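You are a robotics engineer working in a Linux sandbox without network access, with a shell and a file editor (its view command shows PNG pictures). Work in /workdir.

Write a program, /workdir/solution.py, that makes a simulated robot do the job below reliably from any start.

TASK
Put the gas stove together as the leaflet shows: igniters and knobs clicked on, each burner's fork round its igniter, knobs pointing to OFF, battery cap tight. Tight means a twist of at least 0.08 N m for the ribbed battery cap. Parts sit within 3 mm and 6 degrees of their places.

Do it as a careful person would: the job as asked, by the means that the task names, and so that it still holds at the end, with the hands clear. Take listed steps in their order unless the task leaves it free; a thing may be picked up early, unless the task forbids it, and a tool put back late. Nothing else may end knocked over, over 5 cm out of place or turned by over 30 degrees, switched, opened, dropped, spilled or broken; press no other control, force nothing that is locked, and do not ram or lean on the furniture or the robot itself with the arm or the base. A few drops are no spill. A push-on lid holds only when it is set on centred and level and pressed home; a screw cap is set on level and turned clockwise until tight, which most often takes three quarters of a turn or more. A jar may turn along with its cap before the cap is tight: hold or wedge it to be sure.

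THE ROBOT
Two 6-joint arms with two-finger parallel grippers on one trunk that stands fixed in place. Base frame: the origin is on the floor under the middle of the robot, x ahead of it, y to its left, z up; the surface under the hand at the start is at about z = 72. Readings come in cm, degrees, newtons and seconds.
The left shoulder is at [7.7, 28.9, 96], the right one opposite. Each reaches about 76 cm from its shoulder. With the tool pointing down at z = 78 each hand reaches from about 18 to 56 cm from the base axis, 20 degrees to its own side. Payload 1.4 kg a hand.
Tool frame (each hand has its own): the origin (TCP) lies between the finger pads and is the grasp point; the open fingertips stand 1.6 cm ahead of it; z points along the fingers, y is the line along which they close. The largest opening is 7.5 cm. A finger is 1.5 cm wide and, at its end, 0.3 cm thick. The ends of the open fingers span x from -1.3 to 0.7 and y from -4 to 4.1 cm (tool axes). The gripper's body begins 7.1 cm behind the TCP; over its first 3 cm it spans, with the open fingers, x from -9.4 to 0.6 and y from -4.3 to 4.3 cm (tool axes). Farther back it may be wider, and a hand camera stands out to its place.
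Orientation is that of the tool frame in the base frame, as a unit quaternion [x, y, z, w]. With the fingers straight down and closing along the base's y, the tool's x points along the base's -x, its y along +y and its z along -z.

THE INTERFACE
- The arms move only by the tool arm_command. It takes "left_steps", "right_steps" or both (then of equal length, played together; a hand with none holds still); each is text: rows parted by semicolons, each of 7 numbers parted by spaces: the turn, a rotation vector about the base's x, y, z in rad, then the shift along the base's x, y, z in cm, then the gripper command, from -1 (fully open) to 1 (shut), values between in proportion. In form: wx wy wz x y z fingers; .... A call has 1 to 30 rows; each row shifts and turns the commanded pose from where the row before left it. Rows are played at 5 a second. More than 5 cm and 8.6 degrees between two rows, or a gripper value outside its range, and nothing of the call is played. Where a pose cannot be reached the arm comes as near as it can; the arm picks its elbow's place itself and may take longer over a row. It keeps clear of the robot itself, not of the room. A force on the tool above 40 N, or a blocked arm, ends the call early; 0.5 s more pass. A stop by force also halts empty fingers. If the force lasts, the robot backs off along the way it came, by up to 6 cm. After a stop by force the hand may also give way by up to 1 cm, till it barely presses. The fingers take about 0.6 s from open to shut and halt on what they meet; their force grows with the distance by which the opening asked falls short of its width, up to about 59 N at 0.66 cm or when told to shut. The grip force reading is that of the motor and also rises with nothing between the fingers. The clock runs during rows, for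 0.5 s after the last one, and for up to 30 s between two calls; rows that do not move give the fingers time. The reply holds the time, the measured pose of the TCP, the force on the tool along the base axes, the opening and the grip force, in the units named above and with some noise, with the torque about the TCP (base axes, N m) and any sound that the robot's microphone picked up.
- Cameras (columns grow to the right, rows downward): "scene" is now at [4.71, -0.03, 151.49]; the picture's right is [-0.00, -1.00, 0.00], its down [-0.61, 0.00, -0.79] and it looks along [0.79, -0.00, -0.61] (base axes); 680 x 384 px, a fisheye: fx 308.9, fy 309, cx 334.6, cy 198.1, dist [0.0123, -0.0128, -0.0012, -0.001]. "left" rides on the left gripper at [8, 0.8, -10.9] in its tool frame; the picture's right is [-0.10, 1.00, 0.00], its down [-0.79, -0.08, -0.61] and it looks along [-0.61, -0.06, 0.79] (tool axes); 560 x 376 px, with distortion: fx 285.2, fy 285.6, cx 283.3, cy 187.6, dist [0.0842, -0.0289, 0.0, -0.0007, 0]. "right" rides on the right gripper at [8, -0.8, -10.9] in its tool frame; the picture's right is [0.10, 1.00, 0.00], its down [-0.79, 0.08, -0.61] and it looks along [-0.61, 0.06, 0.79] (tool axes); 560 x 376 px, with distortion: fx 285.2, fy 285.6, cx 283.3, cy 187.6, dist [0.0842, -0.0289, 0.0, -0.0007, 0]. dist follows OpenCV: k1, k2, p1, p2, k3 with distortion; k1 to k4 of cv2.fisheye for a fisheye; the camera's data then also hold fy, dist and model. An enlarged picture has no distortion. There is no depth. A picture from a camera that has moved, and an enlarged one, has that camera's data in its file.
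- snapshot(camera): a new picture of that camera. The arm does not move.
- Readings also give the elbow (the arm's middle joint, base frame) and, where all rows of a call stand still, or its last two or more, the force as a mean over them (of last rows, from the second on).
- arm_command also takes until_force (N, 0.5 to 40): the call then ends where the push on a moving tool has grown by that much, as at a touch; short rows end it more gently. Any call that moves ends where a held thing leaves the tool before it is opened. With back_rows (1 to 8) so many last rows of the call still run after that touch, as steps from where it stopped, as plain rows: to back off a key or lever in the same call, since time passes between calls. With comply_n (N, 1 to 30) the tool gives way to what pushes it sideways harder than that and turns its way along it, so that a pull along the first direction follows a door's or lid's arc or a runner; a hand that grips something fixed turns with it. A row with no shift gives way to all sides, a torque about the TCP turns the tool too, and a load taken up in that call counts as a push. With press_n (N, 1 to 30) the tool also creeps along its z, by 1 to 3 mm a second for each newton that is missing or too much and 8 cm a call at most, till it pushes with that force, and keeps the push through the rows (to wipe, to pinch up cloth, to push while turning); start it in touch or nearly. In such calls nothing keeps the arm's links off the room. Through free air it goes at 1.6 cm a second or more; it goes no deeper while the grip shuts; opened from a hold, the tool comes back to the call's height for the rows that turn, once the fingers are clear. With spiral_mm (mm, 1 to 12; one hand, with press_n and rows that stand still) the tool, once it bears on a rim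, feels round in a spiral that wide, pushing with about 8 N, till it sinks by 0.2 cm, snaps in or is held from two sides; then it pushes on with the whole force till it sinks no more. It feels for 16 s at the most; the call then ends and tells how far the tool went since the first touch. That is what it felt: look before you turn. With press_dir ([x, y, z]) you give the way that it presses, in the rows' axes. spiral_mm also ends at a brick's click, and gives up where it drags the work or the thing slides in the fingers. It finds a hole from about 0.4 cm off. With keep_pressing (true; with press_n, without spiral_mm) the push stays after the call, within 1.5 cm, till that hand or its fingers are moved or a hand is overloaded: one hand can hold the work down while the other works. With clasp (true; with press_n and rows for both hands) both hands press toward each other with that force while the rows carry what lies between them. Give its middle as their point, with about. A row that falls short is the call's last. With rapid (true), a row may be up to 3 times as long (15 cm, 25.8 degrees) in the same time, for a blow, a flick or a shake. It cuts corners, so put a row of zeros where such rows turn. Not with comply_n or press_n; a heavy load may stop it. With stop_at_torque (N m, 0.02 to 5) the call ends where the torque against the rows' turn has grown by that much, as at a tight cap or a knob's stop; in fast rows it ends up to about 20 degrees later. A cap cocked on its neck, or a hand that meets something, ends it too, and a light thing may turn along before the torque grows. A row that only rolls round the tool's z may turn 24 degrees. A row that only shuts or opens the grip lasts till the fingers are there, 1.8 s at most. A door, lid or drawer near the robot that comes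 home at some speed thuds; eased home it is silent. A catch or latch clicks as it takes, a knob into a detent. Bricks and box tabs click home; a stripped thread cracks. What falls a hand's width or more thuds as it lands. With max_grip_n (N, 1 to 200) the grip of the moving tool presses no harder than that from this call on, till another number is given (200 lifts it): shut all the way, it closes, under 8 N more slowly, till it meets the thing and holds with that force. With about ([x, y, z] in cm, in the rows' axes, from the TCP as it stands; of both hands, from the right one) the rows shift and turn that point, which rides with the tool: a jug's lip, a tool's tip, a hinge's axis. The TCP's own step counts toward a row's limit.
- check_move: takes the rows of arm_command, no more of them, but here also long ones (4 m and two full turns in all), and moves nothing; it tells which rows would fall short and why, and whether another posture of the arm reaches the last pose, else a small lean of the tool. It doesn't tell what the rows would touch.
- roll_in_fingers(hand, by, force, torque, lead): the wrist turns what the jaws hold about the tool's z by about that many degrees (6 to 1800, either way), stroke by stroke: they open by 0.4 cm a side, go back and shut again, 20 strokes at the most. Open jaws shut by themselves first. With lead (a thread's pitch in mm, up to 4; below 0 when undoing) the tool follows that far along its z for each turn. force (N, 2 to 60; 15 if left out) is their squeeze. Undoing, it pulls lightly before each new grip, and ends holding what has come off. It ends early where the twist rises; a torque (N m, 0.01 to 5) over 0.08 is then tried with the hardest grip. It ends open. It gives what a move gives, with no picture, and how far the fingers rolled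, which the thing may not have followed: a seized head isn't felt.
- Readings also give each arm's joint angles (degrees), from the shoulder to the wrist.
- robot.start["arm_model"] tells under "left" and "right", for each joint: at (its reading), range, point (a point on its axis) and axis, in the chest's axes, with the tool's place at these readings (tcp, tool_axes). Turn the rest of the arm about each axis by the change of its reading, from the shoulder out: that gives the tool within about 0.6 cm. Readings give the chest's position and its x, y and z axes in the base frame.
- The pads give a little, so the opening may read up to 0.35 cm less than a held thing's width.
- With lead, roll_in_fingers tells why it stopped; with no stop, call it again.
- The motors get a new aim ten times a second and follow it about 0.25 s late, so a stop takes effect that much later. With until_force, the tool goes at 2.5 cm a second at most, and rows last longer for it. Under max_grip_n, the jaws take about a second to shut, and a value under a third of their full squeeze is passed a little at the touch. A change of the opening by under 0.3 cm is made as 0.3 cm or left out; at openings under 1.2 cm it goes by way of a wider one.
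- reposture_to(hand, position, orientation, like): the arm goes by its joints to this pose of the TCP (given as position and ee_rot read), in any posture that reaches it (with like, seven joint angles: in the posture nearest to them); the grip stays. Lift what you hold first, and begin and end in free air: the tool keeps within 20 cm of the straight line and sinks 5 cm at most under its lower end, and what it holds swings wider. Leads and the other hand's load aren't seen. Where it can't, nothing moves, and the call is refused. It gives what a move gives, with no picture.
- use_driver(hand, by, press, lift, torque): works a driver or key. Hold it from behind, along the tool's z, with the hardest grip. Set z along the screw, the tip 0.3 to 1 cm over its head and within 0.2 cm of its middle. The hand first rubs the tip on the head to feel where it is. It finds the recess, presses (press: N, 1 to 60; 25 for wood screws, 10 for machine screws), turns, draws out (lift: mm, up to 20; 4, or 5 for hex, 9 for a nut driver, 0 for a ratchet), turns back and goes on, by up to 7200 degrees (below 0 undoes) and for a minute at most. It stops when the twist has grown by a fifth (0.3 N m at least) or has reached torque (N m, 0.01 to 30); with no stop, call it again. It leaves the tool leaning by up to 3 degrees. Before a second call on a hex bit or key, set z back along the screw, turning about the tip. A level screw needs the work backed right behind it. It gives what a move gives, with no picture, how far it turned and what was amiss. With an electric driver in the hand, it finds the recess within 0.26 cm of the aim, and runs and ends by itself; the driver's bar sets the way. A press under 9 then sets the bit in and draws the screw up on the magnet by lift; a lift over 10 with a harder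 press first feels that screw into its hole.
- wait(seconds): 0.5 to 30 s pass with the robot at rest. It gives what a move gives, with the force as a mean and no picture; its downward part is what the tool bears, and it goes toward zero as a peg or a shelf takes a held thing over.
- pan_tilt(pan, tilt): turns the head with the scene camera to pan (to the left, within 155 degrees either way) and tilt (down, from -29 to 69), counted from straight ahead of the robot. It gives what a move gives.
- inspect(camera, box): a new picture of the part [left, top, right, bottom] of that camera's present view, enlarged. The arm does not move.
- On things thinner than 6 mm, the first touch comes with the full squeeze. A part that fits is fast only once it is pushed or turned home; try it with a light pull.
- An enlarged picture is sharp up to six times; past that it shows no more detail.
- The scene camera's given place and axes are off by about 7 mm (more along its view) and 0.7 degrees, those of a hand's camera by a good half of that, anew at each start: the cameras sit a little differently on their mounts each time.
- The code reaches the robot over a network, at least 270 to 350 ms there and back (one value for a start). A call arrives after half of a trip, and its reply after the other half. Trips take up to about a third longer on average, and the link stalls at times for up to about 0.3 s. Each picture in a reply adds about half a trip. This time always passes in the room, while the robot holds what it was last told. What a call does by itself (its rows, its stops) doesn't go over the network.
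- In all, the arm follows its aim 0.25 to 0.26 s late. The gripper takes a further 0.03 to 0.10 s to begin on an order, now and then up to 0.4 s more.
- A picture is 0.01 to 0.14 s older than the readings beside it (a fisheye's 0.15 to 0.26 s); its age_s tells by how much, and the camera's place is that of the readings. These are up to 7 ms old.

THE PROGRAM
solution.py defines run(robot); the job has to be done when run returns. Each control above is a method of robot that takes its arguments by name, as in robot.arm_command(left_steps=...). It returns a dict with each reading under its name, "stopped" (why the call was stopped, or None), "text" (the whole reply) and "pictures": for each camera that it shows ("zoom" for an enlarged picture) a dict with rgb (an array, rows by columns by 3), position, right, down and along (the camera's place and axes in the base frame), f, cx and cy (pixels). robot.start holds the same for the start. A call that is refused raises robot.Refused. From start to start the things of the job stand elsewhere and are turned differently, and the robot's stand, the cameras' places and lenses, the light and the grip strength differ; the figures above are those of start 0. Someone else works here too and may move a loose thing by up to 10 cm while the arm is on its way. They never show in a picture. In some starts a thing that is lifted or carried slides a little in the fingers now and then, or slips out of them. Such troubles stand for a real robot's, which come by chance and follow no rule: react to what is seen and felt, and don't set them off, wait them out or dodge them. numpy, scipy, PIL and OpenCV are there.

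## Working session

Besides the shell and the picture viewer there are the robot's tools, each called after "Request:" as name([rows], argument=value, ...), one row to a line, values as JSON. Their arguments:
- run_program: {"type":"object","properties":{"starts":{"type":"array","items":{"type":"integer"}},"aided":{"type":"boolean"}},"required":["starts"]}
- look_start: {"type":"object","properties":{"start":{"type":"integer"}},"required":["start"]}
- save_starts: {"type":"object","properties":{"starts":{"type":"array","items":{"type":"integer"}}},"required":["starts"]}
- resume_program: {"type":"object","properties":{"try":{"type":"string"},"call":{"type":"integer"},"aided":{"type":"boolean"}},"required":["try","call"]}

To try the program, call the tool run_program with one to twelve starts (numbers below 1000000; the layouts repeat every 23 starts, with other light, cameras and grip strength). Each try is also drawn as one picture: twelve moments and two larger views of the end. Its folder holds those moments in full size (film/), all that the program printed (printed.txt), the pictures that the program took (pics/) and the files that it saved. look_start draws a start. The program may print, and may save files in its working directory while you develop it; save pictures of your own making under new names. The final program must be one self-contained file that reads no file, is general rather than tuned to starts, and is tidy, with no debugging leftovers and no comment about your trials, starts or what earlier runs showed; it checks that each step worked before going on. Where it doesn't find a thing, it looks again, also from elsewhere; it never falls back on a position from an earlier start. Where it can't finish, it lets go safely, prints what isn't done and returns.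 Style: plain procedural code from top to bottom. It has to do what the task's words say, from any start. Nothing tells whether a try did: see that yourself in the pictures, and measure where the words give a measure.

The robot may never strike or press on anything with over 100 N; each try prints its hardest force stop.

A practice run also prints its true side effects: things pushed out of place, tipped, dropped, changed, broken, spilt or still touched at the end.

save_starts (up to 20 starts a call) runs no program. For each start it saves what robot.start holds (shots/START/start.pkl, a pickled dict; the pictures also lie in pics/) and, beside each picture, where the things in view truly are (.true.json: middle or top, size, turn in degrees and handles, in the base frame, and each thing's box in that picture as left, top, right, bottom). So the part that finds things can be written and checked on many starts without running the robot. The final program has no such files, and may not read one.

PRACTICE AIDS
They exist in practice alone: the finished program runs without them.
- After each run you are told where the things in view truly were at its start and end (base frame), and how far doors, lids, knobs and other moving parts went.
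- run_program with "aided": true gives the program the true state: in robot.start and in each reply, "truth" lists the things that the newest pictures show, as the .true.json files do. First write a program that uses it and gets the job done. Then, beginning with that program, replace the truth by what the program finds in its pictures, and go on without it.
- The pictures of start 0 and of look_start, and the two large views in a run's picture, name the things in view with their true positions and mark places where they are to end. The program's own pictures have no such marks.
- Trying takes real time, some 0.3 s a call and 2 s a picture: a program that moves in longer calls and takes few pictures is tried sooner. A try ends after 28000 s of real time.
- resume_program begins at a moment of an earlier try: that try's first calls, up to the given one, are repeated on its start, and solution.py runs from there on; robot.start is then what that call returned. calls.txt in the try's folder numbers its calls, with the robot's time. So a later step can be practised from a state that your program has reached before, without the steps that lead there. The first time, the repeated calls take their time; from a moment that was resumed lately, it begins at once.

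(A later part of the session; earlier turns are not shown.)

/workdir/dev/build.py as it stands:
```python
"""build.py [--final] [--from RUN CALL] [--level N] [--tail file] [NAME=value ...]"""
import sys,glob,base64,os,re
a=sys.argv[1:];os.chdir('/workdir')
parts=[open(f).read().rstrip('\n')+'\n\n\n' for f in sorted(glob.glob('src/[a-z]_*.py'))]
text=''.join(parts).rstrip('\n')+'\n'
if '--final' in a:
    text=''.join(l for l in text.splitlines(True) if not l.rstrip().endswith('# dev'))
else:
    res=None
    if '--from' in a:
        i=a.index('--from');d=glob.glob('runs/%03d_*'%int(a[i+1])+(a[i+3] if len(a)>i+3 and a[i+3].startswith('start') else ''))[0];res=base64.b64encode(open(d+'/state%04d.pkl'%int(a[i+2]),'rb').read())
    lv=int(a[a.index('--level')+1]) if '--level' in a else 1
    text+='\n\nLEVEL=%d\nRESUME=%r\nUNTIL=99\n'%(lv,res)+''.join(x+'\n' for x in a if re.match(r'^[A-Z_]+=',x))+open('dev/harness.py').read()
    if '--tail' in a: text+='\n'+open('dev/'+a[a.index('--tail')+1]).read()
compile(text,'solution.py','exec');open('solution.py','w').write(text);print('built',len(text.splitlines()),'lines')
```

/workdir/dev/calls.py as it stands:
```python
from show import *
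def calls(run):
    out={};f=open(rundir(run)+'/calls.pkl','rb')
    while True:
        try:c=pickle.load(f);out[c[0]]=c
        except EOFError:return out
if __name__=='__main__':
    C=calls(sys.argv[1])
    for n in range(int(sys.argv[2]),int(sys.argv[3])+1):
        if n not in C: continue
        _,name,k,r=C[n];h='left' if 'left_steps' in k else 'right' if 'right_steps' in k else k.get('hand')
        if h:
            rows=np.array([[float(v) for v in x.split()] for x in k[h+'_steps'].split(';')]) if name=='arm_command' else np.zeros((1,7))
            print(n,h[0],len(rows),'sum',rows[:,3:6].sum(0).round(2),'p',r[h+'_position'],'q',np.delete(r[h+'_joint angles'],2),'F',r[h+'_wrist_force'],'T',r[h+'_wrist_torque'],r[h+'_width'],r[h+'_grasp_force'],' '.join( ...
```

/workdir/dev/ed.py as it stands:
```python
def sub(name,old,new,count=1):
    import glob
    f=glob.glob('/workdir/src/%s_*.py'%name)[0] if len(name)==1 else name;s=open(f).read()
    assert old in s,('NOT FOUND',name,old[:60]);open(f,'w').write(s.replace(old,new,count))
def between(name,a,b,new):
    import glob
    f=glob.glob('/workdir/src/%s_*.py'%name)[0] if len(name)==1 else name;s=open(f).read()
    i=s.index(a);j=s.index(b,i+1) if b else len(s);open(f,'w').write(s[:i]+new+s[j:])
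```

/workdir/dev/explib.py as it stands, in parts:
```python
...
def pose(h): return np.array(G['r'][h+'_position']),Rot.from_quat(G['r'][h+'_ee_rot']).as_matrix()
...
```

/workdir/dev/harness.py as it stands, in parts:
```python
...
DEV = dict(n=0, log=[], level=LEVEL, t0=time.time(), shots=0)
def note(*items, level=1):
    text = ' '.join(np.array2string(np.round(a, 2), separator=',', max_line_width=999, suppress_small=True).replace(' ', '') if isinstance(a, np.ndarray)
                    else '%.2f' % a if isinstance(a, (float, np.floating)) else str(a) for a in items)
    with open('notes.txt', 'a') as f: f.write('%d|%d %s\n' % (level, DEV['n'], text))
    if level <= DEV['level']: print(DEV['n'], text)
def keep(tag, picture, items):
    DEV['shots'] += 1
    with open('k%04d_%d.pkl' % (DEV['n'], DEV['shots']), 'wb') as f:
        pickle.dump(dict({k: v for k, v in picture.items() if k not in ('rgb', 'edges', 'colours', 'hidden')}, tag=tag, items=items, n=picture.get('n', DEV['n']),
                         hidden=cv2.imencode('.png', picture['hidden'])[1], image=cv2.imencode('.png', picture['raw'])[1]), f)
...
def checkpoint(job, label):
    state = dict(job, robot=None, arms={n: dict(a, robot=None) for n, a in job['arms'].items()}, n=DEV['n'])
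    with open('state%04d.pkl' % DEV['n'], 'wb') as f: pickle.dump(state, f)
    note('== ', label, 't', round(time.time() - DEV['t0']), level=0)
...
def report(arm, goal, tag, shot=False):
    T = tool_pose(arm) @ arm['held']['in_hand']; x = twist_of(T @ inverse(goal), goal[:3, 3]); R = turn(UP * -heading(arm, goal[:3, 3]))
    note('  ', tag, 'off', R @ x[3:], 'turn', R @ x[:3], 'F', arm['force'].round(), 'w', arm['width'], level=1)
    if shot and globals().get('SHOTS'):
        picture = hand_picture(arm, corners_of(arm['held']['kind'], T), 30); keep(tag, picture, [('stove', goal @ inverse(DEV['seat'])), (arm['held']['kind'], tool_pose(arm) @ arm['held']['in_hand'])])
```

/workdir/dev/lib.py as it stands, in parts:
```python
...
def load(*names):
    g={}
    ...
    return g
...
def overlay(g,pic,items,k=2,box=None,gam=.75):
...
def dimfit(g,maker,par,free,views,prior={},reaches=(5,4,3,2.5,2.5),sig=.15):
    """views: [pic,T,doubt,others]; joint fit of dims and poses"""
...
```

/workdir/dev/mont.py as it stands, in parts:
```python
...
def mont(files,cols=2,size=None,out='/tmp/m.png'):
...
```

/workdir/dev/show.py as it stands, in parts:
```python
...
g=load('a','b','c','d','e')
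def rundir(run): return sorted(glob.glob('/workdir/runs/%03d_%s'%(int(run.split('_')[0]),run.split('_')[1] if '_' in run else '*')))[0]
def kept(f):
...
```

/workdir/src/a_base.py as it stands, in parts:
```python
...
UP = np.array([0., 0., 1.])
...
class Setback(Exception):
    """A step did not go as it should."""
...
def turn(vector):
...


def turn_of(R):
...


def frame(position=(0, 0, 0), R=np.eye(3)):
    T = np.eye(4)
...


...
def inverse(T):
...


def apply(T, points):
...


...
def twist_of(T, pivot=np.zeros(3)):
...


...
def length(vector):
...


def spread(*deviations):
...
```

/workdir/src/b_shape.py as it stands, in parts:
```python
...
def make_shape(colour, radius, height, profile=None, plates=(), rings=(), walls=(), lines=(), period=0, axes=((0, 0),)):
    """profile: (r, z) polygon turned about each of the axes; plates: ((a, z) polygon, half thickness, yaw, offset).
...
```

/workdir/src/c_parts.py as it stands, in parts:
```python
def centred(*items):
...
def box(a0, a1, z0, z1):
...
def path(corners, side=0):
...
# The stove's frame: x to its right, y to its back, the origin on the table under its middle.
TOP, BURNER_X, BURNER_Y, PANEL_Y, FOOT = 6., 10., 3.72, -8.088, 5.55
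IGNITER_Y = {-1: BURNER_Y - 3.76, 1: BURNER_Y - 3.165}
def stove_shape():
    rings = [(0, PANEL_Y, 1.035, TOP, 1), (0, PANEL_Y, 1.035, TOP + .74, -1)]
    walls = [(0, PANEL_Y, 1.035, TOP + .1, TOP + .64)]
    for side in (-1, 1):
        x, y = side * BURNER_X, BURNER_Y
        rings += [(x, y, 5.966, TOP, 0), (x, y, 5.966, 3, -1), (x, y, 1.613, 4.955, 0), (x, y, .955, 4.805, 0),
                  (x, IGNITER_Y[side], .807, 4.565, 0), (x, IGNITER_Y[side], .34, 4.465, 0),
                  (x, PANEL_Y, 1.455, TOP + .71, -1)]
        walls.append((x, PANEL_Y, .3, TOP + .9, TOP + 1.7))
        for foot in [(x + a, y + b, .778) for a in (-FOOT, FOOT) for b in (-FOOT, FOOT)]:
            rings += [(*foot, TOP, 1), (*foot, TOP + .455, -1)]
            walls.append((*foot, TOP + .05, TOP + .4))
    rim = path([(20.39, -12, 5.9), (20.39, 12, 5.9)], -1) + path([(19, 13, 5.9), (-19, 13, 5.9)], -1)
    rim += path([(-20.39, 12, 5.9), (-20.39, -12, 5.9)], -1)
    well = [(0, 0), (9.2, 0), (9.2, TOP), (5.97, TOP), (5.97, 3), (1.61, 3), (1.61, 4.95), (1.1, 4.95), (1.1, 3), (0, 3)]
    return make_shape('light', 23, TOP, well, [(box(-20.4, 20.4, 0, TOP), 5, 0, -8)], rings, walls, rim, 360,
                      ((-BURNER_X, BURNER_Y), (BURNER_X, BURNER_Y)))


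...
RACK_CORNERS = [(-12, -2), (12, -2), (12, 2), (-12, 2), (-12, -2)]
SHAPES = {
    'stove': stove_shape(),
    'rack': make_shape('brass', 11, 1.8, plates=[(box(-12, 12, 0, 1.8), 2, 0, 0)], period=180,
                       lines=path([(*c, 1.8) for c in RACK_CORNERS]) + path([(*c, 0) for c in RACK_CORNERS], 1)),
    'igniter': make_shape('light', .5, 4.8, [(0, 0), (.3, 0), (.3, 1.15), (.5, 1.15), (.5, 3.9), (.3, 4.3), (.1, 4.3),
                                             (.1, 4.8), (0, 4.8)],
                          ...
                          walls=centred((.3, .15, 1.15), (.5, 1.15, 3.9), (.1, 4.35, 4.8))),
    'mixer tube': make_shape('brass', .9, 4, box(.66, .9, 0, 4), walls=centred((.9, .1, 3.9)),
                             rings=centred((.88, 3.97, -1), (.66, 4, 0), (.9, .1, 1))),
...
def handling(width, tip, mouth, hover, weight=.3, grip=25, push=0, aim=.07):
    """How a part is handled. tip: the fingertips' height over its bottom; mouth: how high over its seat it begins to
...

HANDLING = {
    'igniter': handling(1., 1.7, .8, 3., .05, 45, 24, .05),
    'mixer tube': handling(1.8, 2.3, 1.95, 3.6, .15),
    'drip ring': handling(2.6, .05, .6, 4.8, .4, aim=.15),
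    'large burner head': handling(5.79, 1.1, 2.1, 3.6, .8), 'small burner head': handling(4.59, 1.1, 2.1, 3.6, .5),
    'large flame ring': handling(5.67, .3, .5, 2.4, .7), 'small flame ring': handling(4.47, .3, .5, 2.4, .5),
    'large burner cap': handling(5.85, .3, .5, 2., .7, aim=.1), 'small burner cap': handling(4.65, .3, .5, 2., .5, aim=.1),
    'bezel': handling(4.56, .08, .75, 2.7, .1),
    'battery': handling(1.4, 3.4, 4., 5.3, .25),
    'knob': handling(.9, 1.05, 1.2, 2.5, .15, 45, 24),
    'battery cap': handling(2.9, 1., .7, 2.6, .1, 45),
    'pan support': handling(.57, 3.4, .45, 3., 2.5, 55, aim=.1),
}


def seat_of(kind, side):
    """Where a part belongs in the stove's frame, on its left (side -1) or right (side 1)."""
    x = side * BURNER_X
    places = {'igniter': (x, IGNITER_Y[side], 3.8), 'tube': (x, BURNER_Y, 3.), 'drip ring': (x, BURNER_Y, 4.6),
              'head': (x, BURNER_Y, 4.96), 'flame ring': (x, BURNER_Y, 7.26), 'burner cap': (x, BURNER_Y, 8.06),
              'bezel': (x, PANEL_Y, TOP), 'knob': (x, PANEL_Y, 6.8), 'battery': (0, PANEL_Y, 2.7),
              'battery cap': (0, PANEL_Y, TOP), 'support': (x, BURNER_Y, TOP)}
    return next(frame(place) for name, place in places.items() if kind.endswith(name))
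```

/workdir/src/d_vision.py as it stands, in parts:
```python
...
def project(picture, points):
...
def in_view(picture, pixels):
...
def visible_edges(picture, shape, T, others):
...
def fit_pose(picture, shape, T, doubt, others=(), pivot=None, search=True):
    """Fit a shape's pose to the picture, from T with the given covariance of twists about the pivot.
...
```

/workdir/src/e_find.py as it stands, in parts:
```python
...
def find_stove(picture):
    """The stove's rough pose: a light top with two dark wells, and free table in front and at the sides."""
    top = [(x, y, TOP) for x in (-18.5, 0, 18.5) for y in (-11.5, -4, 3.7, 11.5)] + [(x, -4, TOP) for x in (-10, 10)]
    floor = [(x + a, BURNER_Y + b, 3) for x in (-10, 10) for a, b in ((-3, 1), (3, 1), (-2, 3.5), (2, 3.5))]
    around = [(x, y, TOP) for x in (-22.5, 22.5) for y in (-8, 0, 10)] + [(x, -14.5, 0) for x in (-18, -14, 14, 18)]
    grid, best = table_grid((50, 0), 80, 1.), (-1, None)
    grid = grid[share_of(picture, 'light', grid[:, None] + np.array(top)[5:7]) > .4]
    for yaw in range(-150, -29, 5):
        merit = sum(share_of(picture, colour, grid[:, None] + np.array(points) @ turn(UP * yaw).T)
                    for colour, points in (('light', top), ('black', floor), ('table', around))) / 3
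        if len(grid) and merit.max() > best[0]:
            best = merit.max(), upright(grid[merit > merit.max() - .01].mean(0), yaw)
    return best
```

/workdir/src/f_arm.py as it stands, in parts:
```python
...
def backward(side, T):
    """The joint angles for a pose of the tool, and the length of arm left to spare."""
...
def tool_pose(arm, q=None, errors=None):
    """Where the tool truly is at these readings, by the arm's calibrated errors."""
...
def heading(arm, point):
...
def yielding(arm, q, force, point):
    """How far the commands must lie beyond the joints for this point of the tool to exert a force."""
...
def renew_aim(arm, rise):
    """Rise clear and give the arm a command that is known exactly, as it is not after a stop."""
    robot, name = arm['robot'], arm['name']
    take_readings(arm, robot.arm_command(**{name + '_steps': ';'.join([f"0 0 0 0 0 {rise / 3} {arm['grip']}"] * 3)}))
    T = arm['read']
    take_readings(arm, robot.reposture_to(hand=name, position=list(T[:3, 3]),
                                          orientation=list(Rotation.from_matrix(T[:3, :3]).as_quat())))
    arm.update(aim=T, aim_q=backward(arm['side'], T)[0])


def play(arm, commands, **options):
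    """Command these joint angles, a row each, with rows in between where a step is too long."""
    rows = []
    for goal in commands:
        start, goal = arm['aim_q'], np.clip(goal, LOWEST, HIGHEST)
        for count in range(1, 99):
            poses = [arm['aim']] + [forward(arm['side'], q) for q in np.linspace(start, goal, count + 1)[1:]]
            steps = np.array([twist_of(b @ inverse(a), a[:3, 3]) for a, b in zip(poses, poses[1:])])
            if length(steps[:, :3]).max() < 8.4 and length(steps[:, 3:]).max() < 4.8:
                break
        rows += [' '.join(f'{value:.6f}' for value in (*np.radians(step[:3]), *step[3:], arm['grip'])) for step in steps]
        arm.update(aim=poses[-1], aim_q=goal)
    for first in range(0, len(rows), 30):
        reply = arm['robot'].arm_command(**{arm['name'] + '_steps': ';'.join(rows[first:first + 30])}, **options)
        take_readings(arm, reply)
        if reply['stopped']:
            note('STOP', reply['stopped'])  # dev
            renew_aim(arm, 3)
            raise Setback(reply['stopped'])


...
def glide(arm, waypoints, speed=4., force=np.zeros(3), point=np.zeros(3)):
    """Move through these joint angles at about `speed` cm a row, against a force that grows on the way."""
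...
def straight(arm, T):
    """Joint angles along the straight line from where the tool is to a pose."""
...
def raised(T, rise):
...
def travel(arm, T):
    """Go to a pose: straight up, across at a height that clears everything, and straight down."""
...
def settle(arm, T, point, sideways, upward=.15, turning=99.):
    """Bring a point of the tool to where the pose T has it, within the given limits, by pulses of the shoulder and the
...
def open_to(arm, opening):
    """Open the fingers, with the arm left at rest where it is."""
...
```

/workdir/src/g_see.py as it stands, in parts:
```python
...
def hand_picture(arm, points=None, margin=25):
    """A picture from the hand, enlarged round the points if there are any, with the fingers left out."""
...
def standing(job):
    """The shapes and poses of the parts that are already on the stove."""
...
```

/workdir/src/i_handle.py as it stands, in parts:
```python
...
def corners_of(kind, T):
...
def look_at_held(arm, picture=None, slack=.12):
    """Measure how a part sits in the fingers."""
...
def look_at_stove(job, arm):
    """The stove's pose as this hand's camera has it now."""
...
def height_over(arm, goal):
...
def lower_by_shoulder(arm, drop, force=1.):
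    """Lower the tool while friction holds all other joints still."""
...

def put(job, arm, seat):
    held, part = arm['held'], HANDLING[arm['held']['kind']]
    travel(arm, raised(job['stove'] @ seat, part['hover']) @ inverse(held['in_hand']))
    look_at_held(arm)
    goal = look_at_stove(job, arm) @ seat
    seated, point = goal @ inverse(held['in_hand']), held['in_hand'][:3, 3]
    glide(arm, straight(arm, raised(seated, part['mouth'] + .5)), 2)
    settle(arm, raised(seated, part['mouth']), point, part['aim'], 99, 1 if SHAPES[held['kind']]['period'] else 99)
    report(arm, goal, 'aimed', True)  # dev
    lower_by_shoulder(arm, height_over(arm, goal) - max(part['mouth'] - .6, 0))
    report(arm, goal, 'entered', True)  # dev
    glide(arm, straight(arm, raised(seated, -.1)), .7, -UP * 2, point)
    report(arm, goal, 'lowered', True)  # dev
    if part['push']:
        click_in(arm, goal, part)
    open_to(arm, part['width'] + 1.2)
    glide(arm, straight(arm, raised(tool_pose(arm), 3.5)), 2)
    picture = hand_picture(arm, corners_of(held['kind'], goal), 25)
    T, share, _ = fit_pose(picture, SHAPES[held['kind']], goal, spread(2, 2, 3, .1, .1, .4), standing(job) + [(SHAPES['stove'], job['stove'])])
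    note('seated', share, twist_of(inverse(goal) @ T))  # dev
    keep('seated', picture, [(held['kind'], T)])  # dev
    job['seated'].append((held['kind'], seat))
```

View /tmp/m.png

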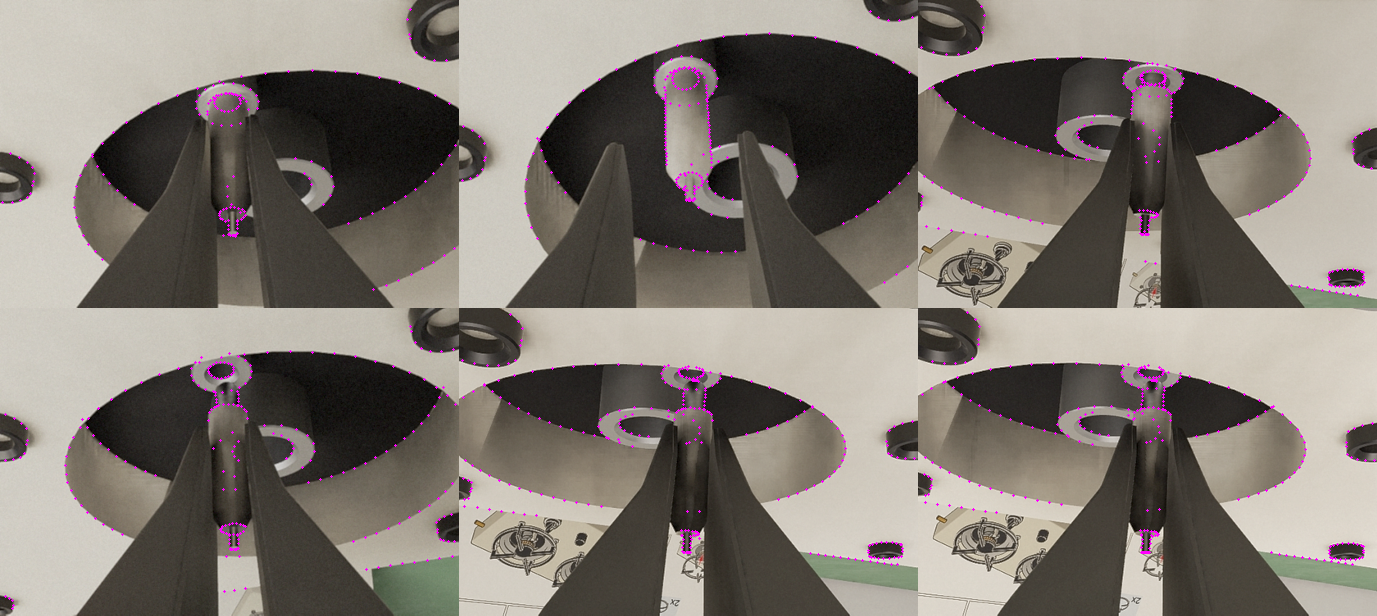

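```bash
cd /workdir/dev; cat > t14.py <<'E'
from show import *
import makers
globals().update({k:v for k,v in g.items() if not k.startswith('__')})
job=pickle.load(open(rundir('13')+'/state0039.pkl','rb'));S=job['stove']
P=[]
for f in sorted(glob.glob(rundir('13')+'/k*.pkl')):
    p=kept(f)
    if p['tag']=='calibrate':
        T=p['items'][0][1]
        T,s,l=fit_pose(p,SHAPES['stove'],T,spread(.5,.5,.5,.3,.3,.3),search=False);p['pose']=S@inverse(T)@p['pose'];P.append(p)
ims=[]
for t in job['things']:
    k=t['kind'];T=t['pose'];sh=SHAPES[k];rays=[];D=spread(.05,.05,3,.4,.4,.3)
    for p in P:
        oth=[(SHAPES['stove'],S)]
        pts=visible_edges(p,sh,T,oth)[0]
        if len(pts)<20 or in_view(p,project(p,pts)).mean()<.6: continue
        T2,s,l=fit_pose(p,sh,T,D,oth)
        if s>.6: c=apply(T2,UP*sh['height']/2);d=c-p['pose'][:3,3];rays.append((c,d/length(d),T2[2,3]-72))
    if len(rays)>1:
        A=sum(np.eye(3)-np.outer(d,d) for c,d,_ in rays);x=np.linalg.solve(A,sum((np.eye(3)-np.outer(d,d))@c for c,d,_ in rays))
        print(k,len(rays),'z',round(x[2]-72-sh['height']/2,2),'sd',round(.04*np.sqrt(np.linalg.inv(A)[2,2]),2),'res',np.round([length(np.cross(x-c,d)) for c,d,_ in rays],2),np.round([r[2] for r in rays],2))
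mont([overlay(g,dict(p,rgb=p['raw'].astype('float32')),[(SHAPES['stove'],S)]+[(SHAPES[t['kind']],t['pose'],[(SHAPES['stove'],S)]) for t in job['things']],k=1.24) for p in (P[0],P[4],P[6],P[10])],2)
E
python t14.py
```

```text
rack 3 z -0.09 sd 0.04 res [0.03 0.02 0.04] [-0.08 -0.07  0.1 ]
bezel 2 z -0.46 sd 0.28 res [0.07 0.07] [-0.05 -0.18]
large flame ring 3 z -0.24 sd 0.04 res [0.01 0.02 0.02] [-0.05 -0.18 -0.12]
small flame ring 2 z -0.71 sd 0.39 res [0.06 0.06] [-0.21 -0.26]
large burner head 5 z -0.28 sd 0.03 res [0.02 0.03 0.03 0.1  0.09] [-0.03 -0.12 -0.17 -0.16 -0.17]
small burner head 2 z -0.43 sd 0.06 res [0.01 0.01] [-0.2 -0.1]
battery cap 4 z -0.26 sd 0.06 res [0.02 0.03 0.01 0.05] [-0.18 -0.18 -0.2  -0.22]
knob 5 z -0.34 sd 0.04 res [0.06 0.05 0.03 0.05 0.16] [-0.12 -0.16 -0.14 -0.25 -0.26]
mixer tube 5 z 0.42 sd 0.03 res [0.03 0.02 0.08 0.04 0.02] [0.15 0.19 0.15 0.39 0.44]
igniter 6 z 0.74 sd 0.02 res [0.02 0.03 0.05 0.04 0.05 0.02] [1.06 1.13 0.8  0.92 1.09 1.27]
battery 5 z 0.5 sd 0.03 res [0.02 0.06 0.01 0.01 0.04] [0.24 0.23 0.46 0.49 0.41]
igniter 4 z 0.78 sd 0.03 res [0.03 0.02 0.02 0.01] [0.97 1.25 1.37 1.19]
mixer tube 3 z 0.42 sd 0.03 res [0.04 0.04 0.02] [0.13 0.46 0.55]
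```

View /tmp/m.png

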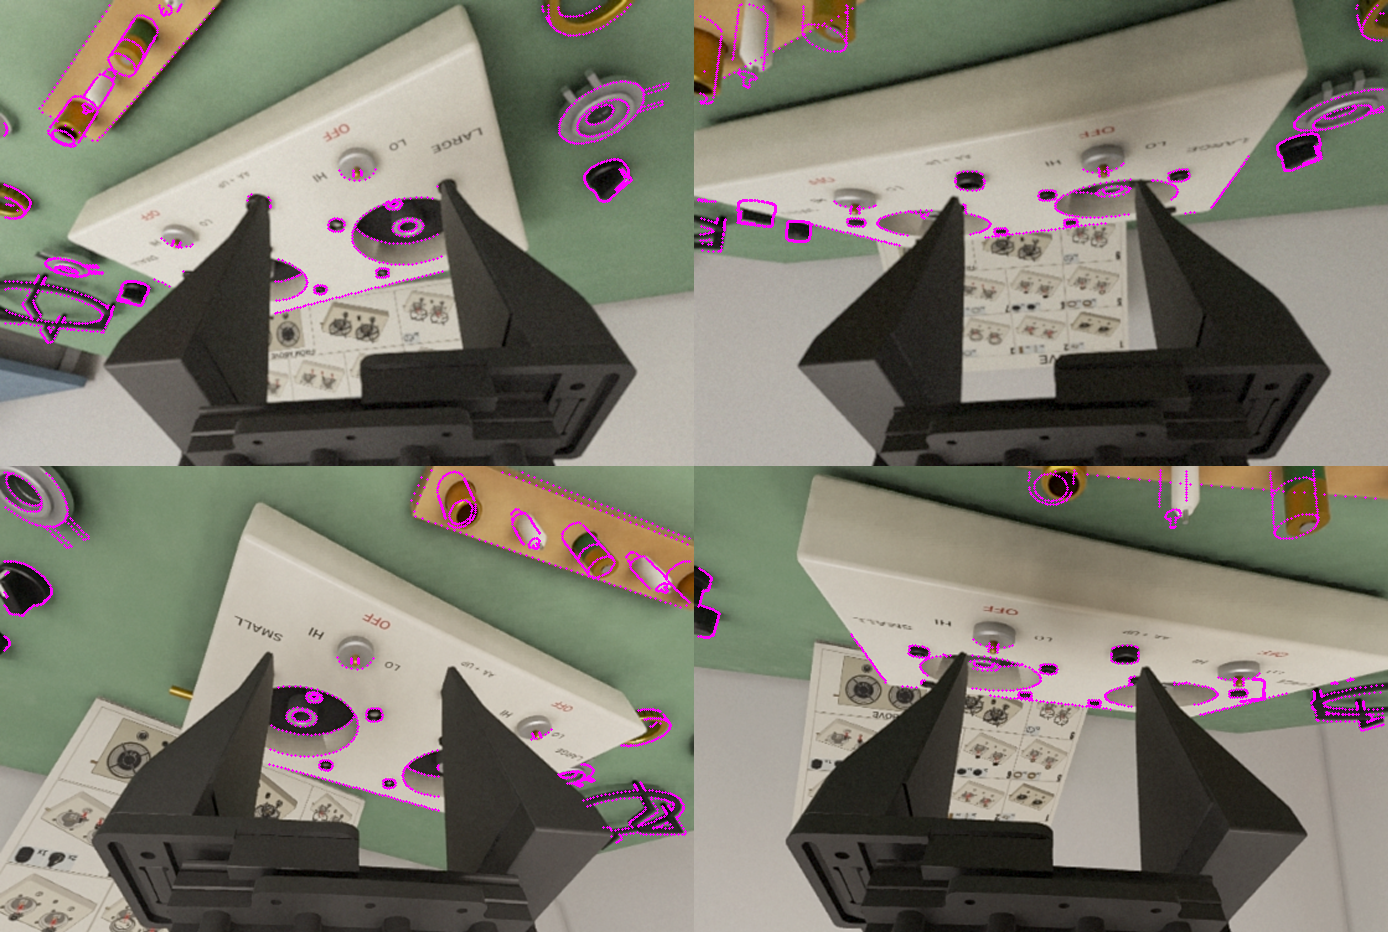

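```bash
cd /workdir/dev; python - <<'E'
from ed import *
sub('c','TOP, BURNER_X, BURNER_Y, PANEL_Y, FOOT = 6., 10., 3.72, -8.088, 5.55','TOP, BURNER_X, BURNER_Y, PANEL_Y, FOOT = 6.2, 10., 3.72, -8.088, 5.55')
sub('c','(x, y, 5.966, 3, -1), (x, y, 1.613, 4.955, 0), (x, y, .955, 4.805, 0)','(x, y, 5.966, 3.2, -1), (x, y, 1.613, 5.155, 0), (x, y, .955, 5.005, 0)')
sub('c','(x, IGNITER_Y[side], .807, 4.565, 0), (x, IGNITER_Y[side], .34, 4.465, 0)','(x, IGNITER_Y[side], .807, 4.765, 0), (x, IGNITER_Y[side], .34, 4.665, 0)')
sub('c','TOP + .9, TOP + 1.7','TOP + .9, TOP + 1.6')
sub('c',"path([(20.39, -12, 5.9), (20.39, 12, 5.9)], -1) + path([(19, 13, 5.9), (-19, 13, 5.9)], -1)","path([(20.39, -12, 6.1), (20.39, 12, 6.1)], -1) + path([(19, 13, 6.1), (-19, 13, 6.1)], -1)")
sub('c',"(-20.39, 12, 5.9), (-20.39, -12, 5.9)","(-20.39, 12, 6.1), (-20.39, -12, 6.1)")
sub('c',"(5.97, 3), (1.61, 3), (1.61, 4.95), (1.1, 4.95), (1.1, 3), (0, 3)]","(5.97, 3.2), (1.61, 3.2), (1.61, 5.15), (1.1, 5.15), (1.1, 3), (0, 3)]")
sub('e',"BURNER_Y + b, 3)","BURNER_Y + b, 3.2)")
E
cat > t15.py <<'E'
from show import *
import makers
globals().update({k:v for k,v in g.items() if not k.startswith('__')})
K=lambda r,n:kept(sorted(glob.glob(rundir(r)+'/k%04d_*.pkl'%n))[0])
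job=pickle.load(open(rundir('13')+'/state0039.pkl','rb'));S=job['stove']
def ign(r,z0,z1,rt,z2,rp,re,rr,h):
    return make_shape('light',.5,4.8,[(0,0),(re,0),(rp,.1),(rp,z0),(r,z0),(r,z1),(rt,z2),(rr,z2),(rr,h),(0,h)],
      rings=centred((re,0.03,1),(r,z0,1),(rt,z2,0),(rr,h,-1)),walls=centred((rp,.25,z0),(r,z0,z1),(rr,z2+.05,h)))
par=dict(r=.51,z0=1.,z1=3.9,rt=.294,z2=4.316,rp=.295,re=.15,rr=.1,h=4.82);sh=ign(**par);V=[];tags=[]
for r,n,side,mode in (('14',62,-1,0),('14',64,-1,0),('14',72,-1,0),('14',76,-1,0),('14',95,1,1),('14',97,1,1),('14',99,1,1),('16',58,-1,2),('16',60,-1,2),('16',105,1,2),('16',111,1,2),('16',49,-1,3),('16',96,1,3)):
    p=K(r,n);T=p['items'][-1][1]
    St,s,left=fit_pose(p,SHAPES['stove'],frame(UP*-.2)@S,spread(.3,.3,.4,.3,.3,.3),[(sh,T)],S[:3,:3]@(side*10,0,4.5)+S[:3,3])
    p['pose']=inverse(St@frame((side*10,IGNITER_Y[side],0)))@p['pose'];T=inverse(St@frame((side*10,IGNITER_Y[side],0)))@T
    oth=[(SHAPES['rack'],frame((0,0,2.97)))] if r=='14' else []
    ray=T[:3,3]-p['pose'][:3,3];ray/=length(ray)
    if mode==0: T=frame((0,0,3.8));D=spread(.3,.3,.1,.01,.01,.01)
    elif mode==1: T=frame((0,0,4.2));T=fit_pose(p,sh,T,spread(2,2,.1,.03,.03,.3),oth,T[:3,3]+UP*.5)[0];D=spread(.3,.3,.1,.03,.03,.3)
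    else: T=fit_pose(p,sh,frame(T[:3,3]+.55*ray),spread(.5,.5,.1,.2,.2,.2))[0];D=spread(.5,.5,.1,.3,.3,.3)
    V.append([p,T,D,oth]);tags.append((r,n,p['tag']))
for it in range(2): x=dimfit(g,ign,par,list(par),V,sig=.1,reaches=(4,3,2.5))
for t,v in zip(tags,V): print(t,(v[1][:3,3]).round(2),turn_of(v[1][:3,:3]).round(1))
E
python t15.py
```

```text
  rms [0.32, 0.27, 0.45, 0.22, 0.38, 0.44, 0.34, 0.34, 0.34, 0.28, 0.31, 0.29, 0.22] r=0.522(3) z0=1.040(8) z1=3.900(100) rt=0.303(3) z2=4.362(8) rp=0.300(4) re=0.168(13) rr=0.105(3) h=4.850(8)
  rms [0.42, 0.39, 0.48, 0.19, 0.41, 0.41, 0.3, 0.4, 0.41, 0.29, 0.31, 0.3, 0.23] r=0.522(3) z0=1.037(8) z1=3.900(100) rt=0.303(3) z2=4.361(8) rp=0.301(4) re=0.176(12) rr=0.104(3) h=4.845(8)
('14', 62, 'aimed') [-0.01 -0.    3.81] [-0.2  0.1  0. ]
('14', 64, 'entered') [-0.   -0.01  3.81] [-0.3  0.1 -0. ]
('14', 72, 'eased') [0.   0.01 3.79] [ 0.2 -0.1 -0. ]
('14', 76, 'seated') [0.01 0.   3.8 ] [ 0.1 -0.1 -0. ]
('14', 95, 'aimed') [-0.02 -0.    4.41] [-1.1  0.6 -0. ]
('14', 97, 'entered') [-0.02 -0.    4.19] [-0.1  1.  -0. ]
('14', 99, 'lowered') [-0.02  0.    4.16] [-0.7  0.8 -0. ]
('16', 58, 'entered') [0.07 0.6  4.69] [0. 0. 0.]
('16', 60, 'lowered') [0.08 0.64 4.66] [0.2 0.  0. ]
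('16', 105, 'entered') [-0.3   0.43  4.69] [-0.6  0.6  0. ]
('16', 111, 'pushed 11') [-0.3   0.46  4.69] [-0.1 -0.1  0. ]
('16', 49, 'held') [-0.04  0.15  6.36] [-0.2 -0.2 -0. ]
('16', 96, 'held') [0.12 0.45 6.9 ] [-0.5  0.2  0. ]
```

```bash
cd /workdir/runs; for d in 011_* 013* 014* 016*; do echo $d $(stat -c '%y' $d/solution.py | cut -c12-19) $(stat -c '%y' $d/film.png | cut -c12-19) $(ls -t $d | tail -1) $(wc -l < $d/calls.txt); done; tail -3 016_start0/calls.txt | cut -c1-200; cd ../dev; python calls.py 16 108 114 | cut -c1-330;  python calls.py 14 100 104 | cut -c1-330; python calls.py 14 68 71 | cut -c1-330
```

```text
011_start0 22:28:07 00:00:00 film.png 7
011_start1 22:27:28 00:00:00 film.png 7
011_start10 22:26:52 00:00:00 film.png 7
011_start2 22:27:28 00:00:00 film.png 7
011_start3 22:27:31 00:00:00 film.png 7
011_start4 22:28:08 00:00:00 film.png 7
011_start5 22:26:51 00:00:00 film.png 7
011_start6 22:27:30 00:00:00 film.png 7
011_start7 22:26:49 00:00:00 film.png 7
011_start8 22:26:51 00:00:00 film.png 7
013_start0 23:06:44 00:00:00 film.png 39
014_start0 23:12:27 00:00:00 film.png 105
016_start0 23:30:47 00:00:00 film.png 115
113 207.3 s arm_command
114 208.8 s arm_command
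115 209.8 s reposture_to
108 r 3 sum [-1.43 -0.86 -0.2 ] p [61.46, -3.48, 80.94] q [25.4 62.1 55.3 23.9 90.1  3. ] F [3.2, 2.1, 6.2] T [-0.02, 0.04, -0.02] 0.92 40.4 
109 r 3 sum [-1.4  -0.67 -1.98] p [61.38, -3.47, 80.8] q [25.4 62.  55.8 23.4 90.1  3. ] F [1.8, 1.4, 9.4] T [0.0, 0.01, 0.01] 0.92 40.2 
110 r 3 sum [-1.47 -0.71 -1.87] p [61.32, -3.46, 80.64] q [25.4 62.  56.  23.3 90.1  3. ] F [0.5, -0.2, 12.0] T [0.02, 0.01, 0.05] 0.92 40.6 
112 r 3 sum [-1.53 -0.74 -1.76] p [61.26, -3.49, 80.5] q [25.4 62.2 55.8 23.5 90.1  3. ] F [3.2, 1.0, 14.0] T [0.03, -0.02, 0.03] 0.92 40.8 
113 r 3 sum [-1.59 -0.76 -1.65] p [61.44, -3.53, 81.01] q [25.4 61.5 56.4 22.9 90.2  3. ] F [-2.7, -1.4, 3.7] T [-0.07, 0.0, 0.0] 0.92 40.5 stops so far: 1 stopped in row 3 (right hand): the arm was blocked; the commanded pose is now the measured one
114 r 3 sum [0. 0. 3.] p [60.93, -3.76, 81.89] q [25.3 61.1 54.2 27.4 90.2  2.9] F [-3.5, -2.2, -1.0] T [0.01, -0.04, -0.02] 0.92 40.8 stops so far: 1
100 r 3 sum [-1.83 -0.8  -1.5 ] p [61.95, -3.43, 80.48] q [25.1 71.1 36.5 38.4 89.3  1.9] F [-1.4, -0.5, 5.0] T [0.08, -0.16, -0.03] 0.88 41.3 
101 r 3 sum [-2.61 -1.25 -3.64] p [61.86, -3.48, 80.14] q [25.1 71.1 37.2 37.9 89.3  1.9] F [1.7, 1.1, 10.8] T [0.14, -0.17, 0.01] 0.88 41.3 
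102 r 3 sum [-2.83 -1.36 -3.27] p [61.71, -3.53, 79.81] q [25.1 71.6 36.8 38.4 89.2  1.9] F [3.5, 1.1, 16.7] T [0.08, -0.18, -0.01] 0.88 41.0 
103 r 3 sum [-3.01 -1.44 -2.88] p [61.8, -3.52, 80.41] q [25.1 70.1 38.8 37.1 89.3  1.9] F [-8.1, -3.3, -0.6] T [0.05, -0.25, -0.04] 0.88 41.1 stops so far: 1 stopped in row 3 (right hand): the arm was blocked; the commanded pose is now the measured one
104 r 3 sum [0. 0. 3.] p [61.86, -3.5, 80.85] q [25.  71.7 34.3 40.5 89.3  1.9] F [-9.2, -4.4, -6.8] T [0.15, -0.31, -0.02] 0.92 42.5 stops so far: 1
68 l 3 sum [-1.07  0.28 -2.04] p [58.91, 16.01, 79.21] q [14.8 81.4 14.1 70.2 90.  -0.4] F [-0.3, 0.4, 12.4] T [-0.08, -0.2, 0.03] 0.92 40.0 
69 l 3 sum [-1.59  0.42 -2.4 ] p [59.84, 15.77, 80.79] q [14.9 81.2 11.2 70.5 90.  -0.4] F [-1.0, 1.2, 21.1] T [-0.09, -0.36, -0.07] 0.92 40.0 
70 l 3 sum [-1.71  0.45 -2.28] p [57.08, 16.52, 76.98] q [14.8 84.1 13.4 73.2 90.  -0.5] F [-2.1, 0.2, 19.5] T [-0.14, -0.37, 0.01] 0.92 40.2 
71 l 2 sum [ 3.29 -0.81  6.55] p [58.45, 16.17, 78.64] q [14.8 81.3 15.5 70.2 89.9 -0.4] F [1.1, -0.7, 7.0] T [-0.09, -0.18, 0.01] 0.92 40.5 
```

```bash
cd /workdir/dev; python - <<'E'
from ed import *
between('c',"    'rack': make_shape","    'mixer tube': make_shape","""    'rack': make_shape('brass', 11, 2, plates=[(box(-12, 12, 0, 2), 2, 0, 0)], period=180,
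                       lines=path([(*c, 1.97) for c in RACK_CORNERS]) + path([(*c, 0) for c in RACK_CORNERS], 1)),
    'igniter': make_shape('light', .5, 4.8, [(0, 0), (.3, 0), (.3, 1.03), (.5, 1.03), (.5, 3.9), (.3, 4.3), (.1, 4.3),
                                             (.1, 4.8), (0, 4.8)],
                          rings=centred((.17, .03, 1), (.518, 1.03, 1), (.3, 4.345, 0), (.1, 4.83, -1)),
                          walls=centred((.3, .25, 1.03), (.518, 1.03, 3.9), (.1, 4.4, 4.8))),
""")
between('c',"HANDLING = {",None,'''HANDLING = {
    'igniter': handling(1., 1.9, .97, 3., .05, 45, 16, .05),
    'mixer tube': handling(1.8, 2.3, 1.95, 3.6, .15),
    'drip ring': handling(2.3, .1, 1.6, 4.8, .4, aim=.12),
    'large burner head': handling(5.79, 1.2, 2.05, 3.6, .8), 'small burner head': handling(4.59, 1.2, 2.05, 3.6, .5),
    'large flame ring': handling(5.67, .3, .5, 2.4, .7), 'small flame ring': handling(4.47, .3, .5, 2.4, .5),
    'large burner cap': handling(5.85, .4, .5, 2., .7, aim=.1), 'small burner cap': handling(4.65, .4, .5, 2., .5, aim=.1),
    'bezel': handling(4.56, .12, .75, 2.7, .1),
    'battery': handling(1.4, 3.4, 3.8, 5.3, .25),
    'knob': handling(.9, 1.05, 1., 2.5, .15, 45, 16),
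    'battery cap': handling(2.9, 1., .7, 2.6, .1, 45),
    'pan support': handling(.57, 3.8, .45, 3., 2.5, 55, aim=.1),
}


def seat_of(kind, side):
    """Where a part belongs in the stove's frame, on its left (side -1) or right (side 1)."""
    x = side * BURNER_X
    places = {'igniter': (x, IGNITER_Y[side], 3.8), 'tube': (x, BURNER_Y, 3.2), 'drip ring': (x, BURNER_Y, 4.6),
              'head': (x, BURNER_Y, 5.16), 'flame ring': (x, BURNER_Y, 7.46), 'burner cap': (x, BURNER_Y, 8.26),
              'bezel': (x, PANEL_Y, TOP), 'knob': (x, PANEL_Y, 7.), 'battery': (0, PANEL_Y, 3.1),
              'battery cap': (0, PANEL_Y, TOP), 'support': (x, BURNER_Y, TOP)}
    return next(frame(place) for name, place in places.items() if kind.endswith(name))
''')
sub('f',"""            note('STOP', reply['stopped'])  # dev
            renew_aim(arm, 3)
            raise Setback(reply['stopped'])
""","""            note('STOP', reply['stopped'])  # dev
            arm.update(aim=arm['read'], aim_q=arm['q'], stopped=True)
            raise Setback(reply['stopped'])
""")
sub('f',"arm.update(aim=T, aim_q=backward(arm['side'], T)[0])","arm.update(aim=T, aim_q=backward(arm['side'], T)[0], stopped=False)")
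between('i',"def put(",None,'''def push_home(arm, part):
    """Push the held part straight down, briefly and harder each time, until it clicks."""
    q, point = arm['q'], arm['held']['in_hand'][:3, 3]
    for force in range(part['push'], 37, 4):
        push = yielding(arm, q, -UP * force, point)
        try:
            play(arm, [q + push * share for share in (.3, .65, 1, 1, .5, 0)])
        except Setback:
            pass
        report(arm, DEV['goal'], f'pushed {force}', True)  # dev
        if 'snap' in arm['text'] or 'click' in arm['text']:
            return True
    return False


def enter(job, arm, seat):
    """Lower the held part into the mouth of its seat. Where it lands on the rim, that touch tells how far it is from
    the camera, and the next try is aimed anew. Gives the seat's pose."""
    held, part = arm['held'], HANDLING[arm['held']['kind']]
    goal = look_at_stove(job, arm) @ seat
    for nudge in ((0, 0), (0, 0), (.2, 0), (-.2, 0), (0, .15), (0, -.15), (.4, 0), (-.4, 0)):
        aside = frame(turn(UP * heading(arm, goal[:3, 3])) @ (*nudge, 0))
        seated, point = aside @ goal @ inverse(held['in_hand']), held['in_hand'][:3, 3]
        glide(arm, straight(arm, raised(seated, part['mouth'] + .6)), 2)
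        settle(arm, raised(seated, part['mouth']), point, part['aim'], 99, .8 if SHAPES[held['kind']]['period'] else 99)
        report(arm, goal, 'aimed', True)  # dev
        lower_by_shoulder(arm, height_over(arm, goal) - max(part['mouth'] - .7, -.1), 2)
        goal = look_at_stove(job, arm) @ seat
        report(arm, goal, 'entered', True)  # dev
        over = height_over(arm, goal) - part['mouth']
        if over < -.27 or held['kind'] == 'drip ring':
            return goal
        ray = apply(tool_pose(arm), point) - apply(tool_pose(arm), arm['mount'][:3, 3])
        held['in_hand'] = frame(tool_pose(arm)[:3, :3].T @ ray * np.clip(-.6 * over / ray[2], -.025, .025)) @ held['in_hand']
        glide(arm, straight(arm, raised(tool_pose(arm), 1.2)), 1.5)
    raise Setback(f"the {held['kind']} does not go into its place")


def put(job, arm, seat):
    held, part = arm['held'], HANDLING[arm['held']['kind']]
    travel(arm, raised(job['stove'] @ seat, part['hover']) @ inverse(held['in_hand']))
    look_at_held(arm)
    goal = DEV['goal'] = enter(job, arm, seat)
    if height_over(arm, goal) > .5 and held['kind'] != 'drip ring':
        here = tool_pose(arm)
        glide(arm, straight(arm, raised(here, -min(height_over(arm, goal), part['tip'] - .3 - part['mouth'] + height_over(arm, goal)))), .7, -UP * 2, held['in_hand'][:3, 3])
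        report(arm, goal, 'lowered', True)  # dev
    if part['push']:
        job['busy'] = arm['name']; checkpoint(job, 'before push')  # dev
        push_home(arm, part)
    open_to(arm, min(part['width'] + 1.2, 7.5))
    if arm['stopped']:
        renew_aim(arm, 3.)
    else:
        glide(arm, straight(arm, raised(tool_pose(arm), 3.5)), 2)
    picture = hand_picture(arm, corners_of(held['kind'], goal), 25)
    T, share, _ = fit_pose(picture, SHAPES[held['kind']], goal, spread(2, 2, 3, .1, .1, .4), standing(job) + [(SHAPES['stove'], job['stove'])])
    note('seated', share, twist_of(inverse(goal) @ T))  # dev
    keep('seated', picture, [(held['kind'], T)])  # dev
    job['seated'].append((held['kind'], seat))
''')
E
cd ..; python dev/build.py UNTIL=6 SHOTS=1 --level 0
```

```text
built 1231 lines
```

Request:
run_program(starts=[0])

```text
start 0: the program crashed; ended at 312 s after 170 calls; force stops 0; side effects: none; picture: runs/017_start0/film.png
truly, at the start (base frame, cm): cream gas stove middle [61.2, 4.7, 75.9], turned -85.0 degrees; brass mixer tube middle [36.6, 14.8, 74.6], turned -75.0 degrees; drip ring middle [41.0, 45.6, 72.9], turned -88.0 degrees; large burner head middle [58.4, 33.6, 73.4], turned -64.0 degrees; large flame ring middle [49.2, 33.0, 72.6], turned -89.0 degrees; large burner cap middle [37.1, 31.5, 72.7], turned -92.0 degrees; black pan support middle [62.6, 52.5, 74.4], turned -97.0 degrees; chrome knob bezel middle [34.8, 23.2, 72.4], turned -78.0 degrees; brass mixer tube middle [41.9, -4.5, 74.6], turned -75.0 degrees; drip ring middle [44.8, -42.6, 72.9], turned -107.0 degrees; small burner head middle [56.9, -28.3, 73.4], turned -82.0 degrees; small flame ring middle [46.8, -23.9, 72.6], turned -99.0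 degrees; small burner cap middle [36.7, -22.2, 72.7], turned -84.0 degrees; black pan support middle [64.9, -43.3, 74.4], turned -92.0 degrees; chrome knob bezel middle [39.3, -14.3, 72.4], turned -102.0 degrees; green igniter battery middle [39.3, 5.1, 75.1], turned -75.0 degrees
truly, at the end (base frame, cm): cream gas stove middle [61.2, 4.7, 75.9], turned -85.0 degrees; drip ring middle [39.8, 44.8, 72.9], turned -101.0 degrees; large burner head middle [58.4, 33.6, 73.4], turned -64.0 degrees; large flame ring middle [49.2, 33.0, 72.6], turned -89.0 degrees; large burner cap middle [37.1, 31.5, 72.7], turned -92.0 degrees; black pan support middle [62.6, 52.5, 74.4], turned -97.0 degrees; chrome knob bezel middle [34.8, 23.2, 72.4], turned -78.0 degrees; brass mixer tube middle [65.4, -3.8, 77.2], turned -88.0 degrees; drip ring middle [44.8, -42.6, 72.9], turned -107.0 degrees; small burner head middle [56.9, -28.3, 73.4], turned -82.0 degrees; small flame ring middle [46.8, -23.9, 72.6], turned -99.0 degrees; small burner cap middle [36.7, -22.2, 72.7], turned -84.0 degrees; black pan support middle [64.9, -43.3, 74.4], turned -92.0 degrees; chrome knob bezel middle [39.3, -14.3, 72.4], turned -102.0 degrees; green igniter battery middle [38.9, 5.1, 75.1], turned -76.0 degrees; black stove knob middle [69.7, 36.3, 73.3], turned -119.0 degrees
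39 ==  0 igniter -1 t 248
56 ==  before push t 329
64 ==  1 igniter 1 t 359
96 ==  before push t 493
102 ==  2 mixer tube -1 t 514
128 ==  3 mixer tube 1 t 629
153 ==  4 drip ring -1 t 737
Traceback (most recent call last):
  File "solution.py", line 1188, in run
    fit_part(job, kind, side)
    ~~~~~~~~^^^^^^^^^^^^^^^^^
  File "solution.py", line 1164, in fit_part
    take(job, arm, thing, G)
    ~~~~^^^^^^^^^^^^^^^^^^^^
  File "solution.py", line 1069, in take
    glide(arm, straight(arm, raised(tool_pose(arm), 3)), 1.5)
    ~~~~~^^^^^^^^^^^^^^^^^^^^^^^^^^^^^^^^^^^^^^^^^^^^^^^^^^^^
  File "solution.py", line 719, in glide
    play(arm, [q + leads[k] + load_offset(arm, q) + push * (k + 1) / len(leads) for k, q in enumerate(path[1:])])
    ~~~~^^^^^^^^^^^^^^^^^^^^^^^^^^^^^^^^^^^^^^^^^^^^^^^^^^^^^^^^^^^^^^^^^^^^^^^^^^^^^^^^^^^^^^^^^^^^^^^^^^^^^^^^^
  File "solution.py", line 697, in play
    raise Setback(reply['stopped'])
<run_path>.Setback: stopped in row 4 (left hand): the held thing left the tool; the commanded pose is now the measured one
```

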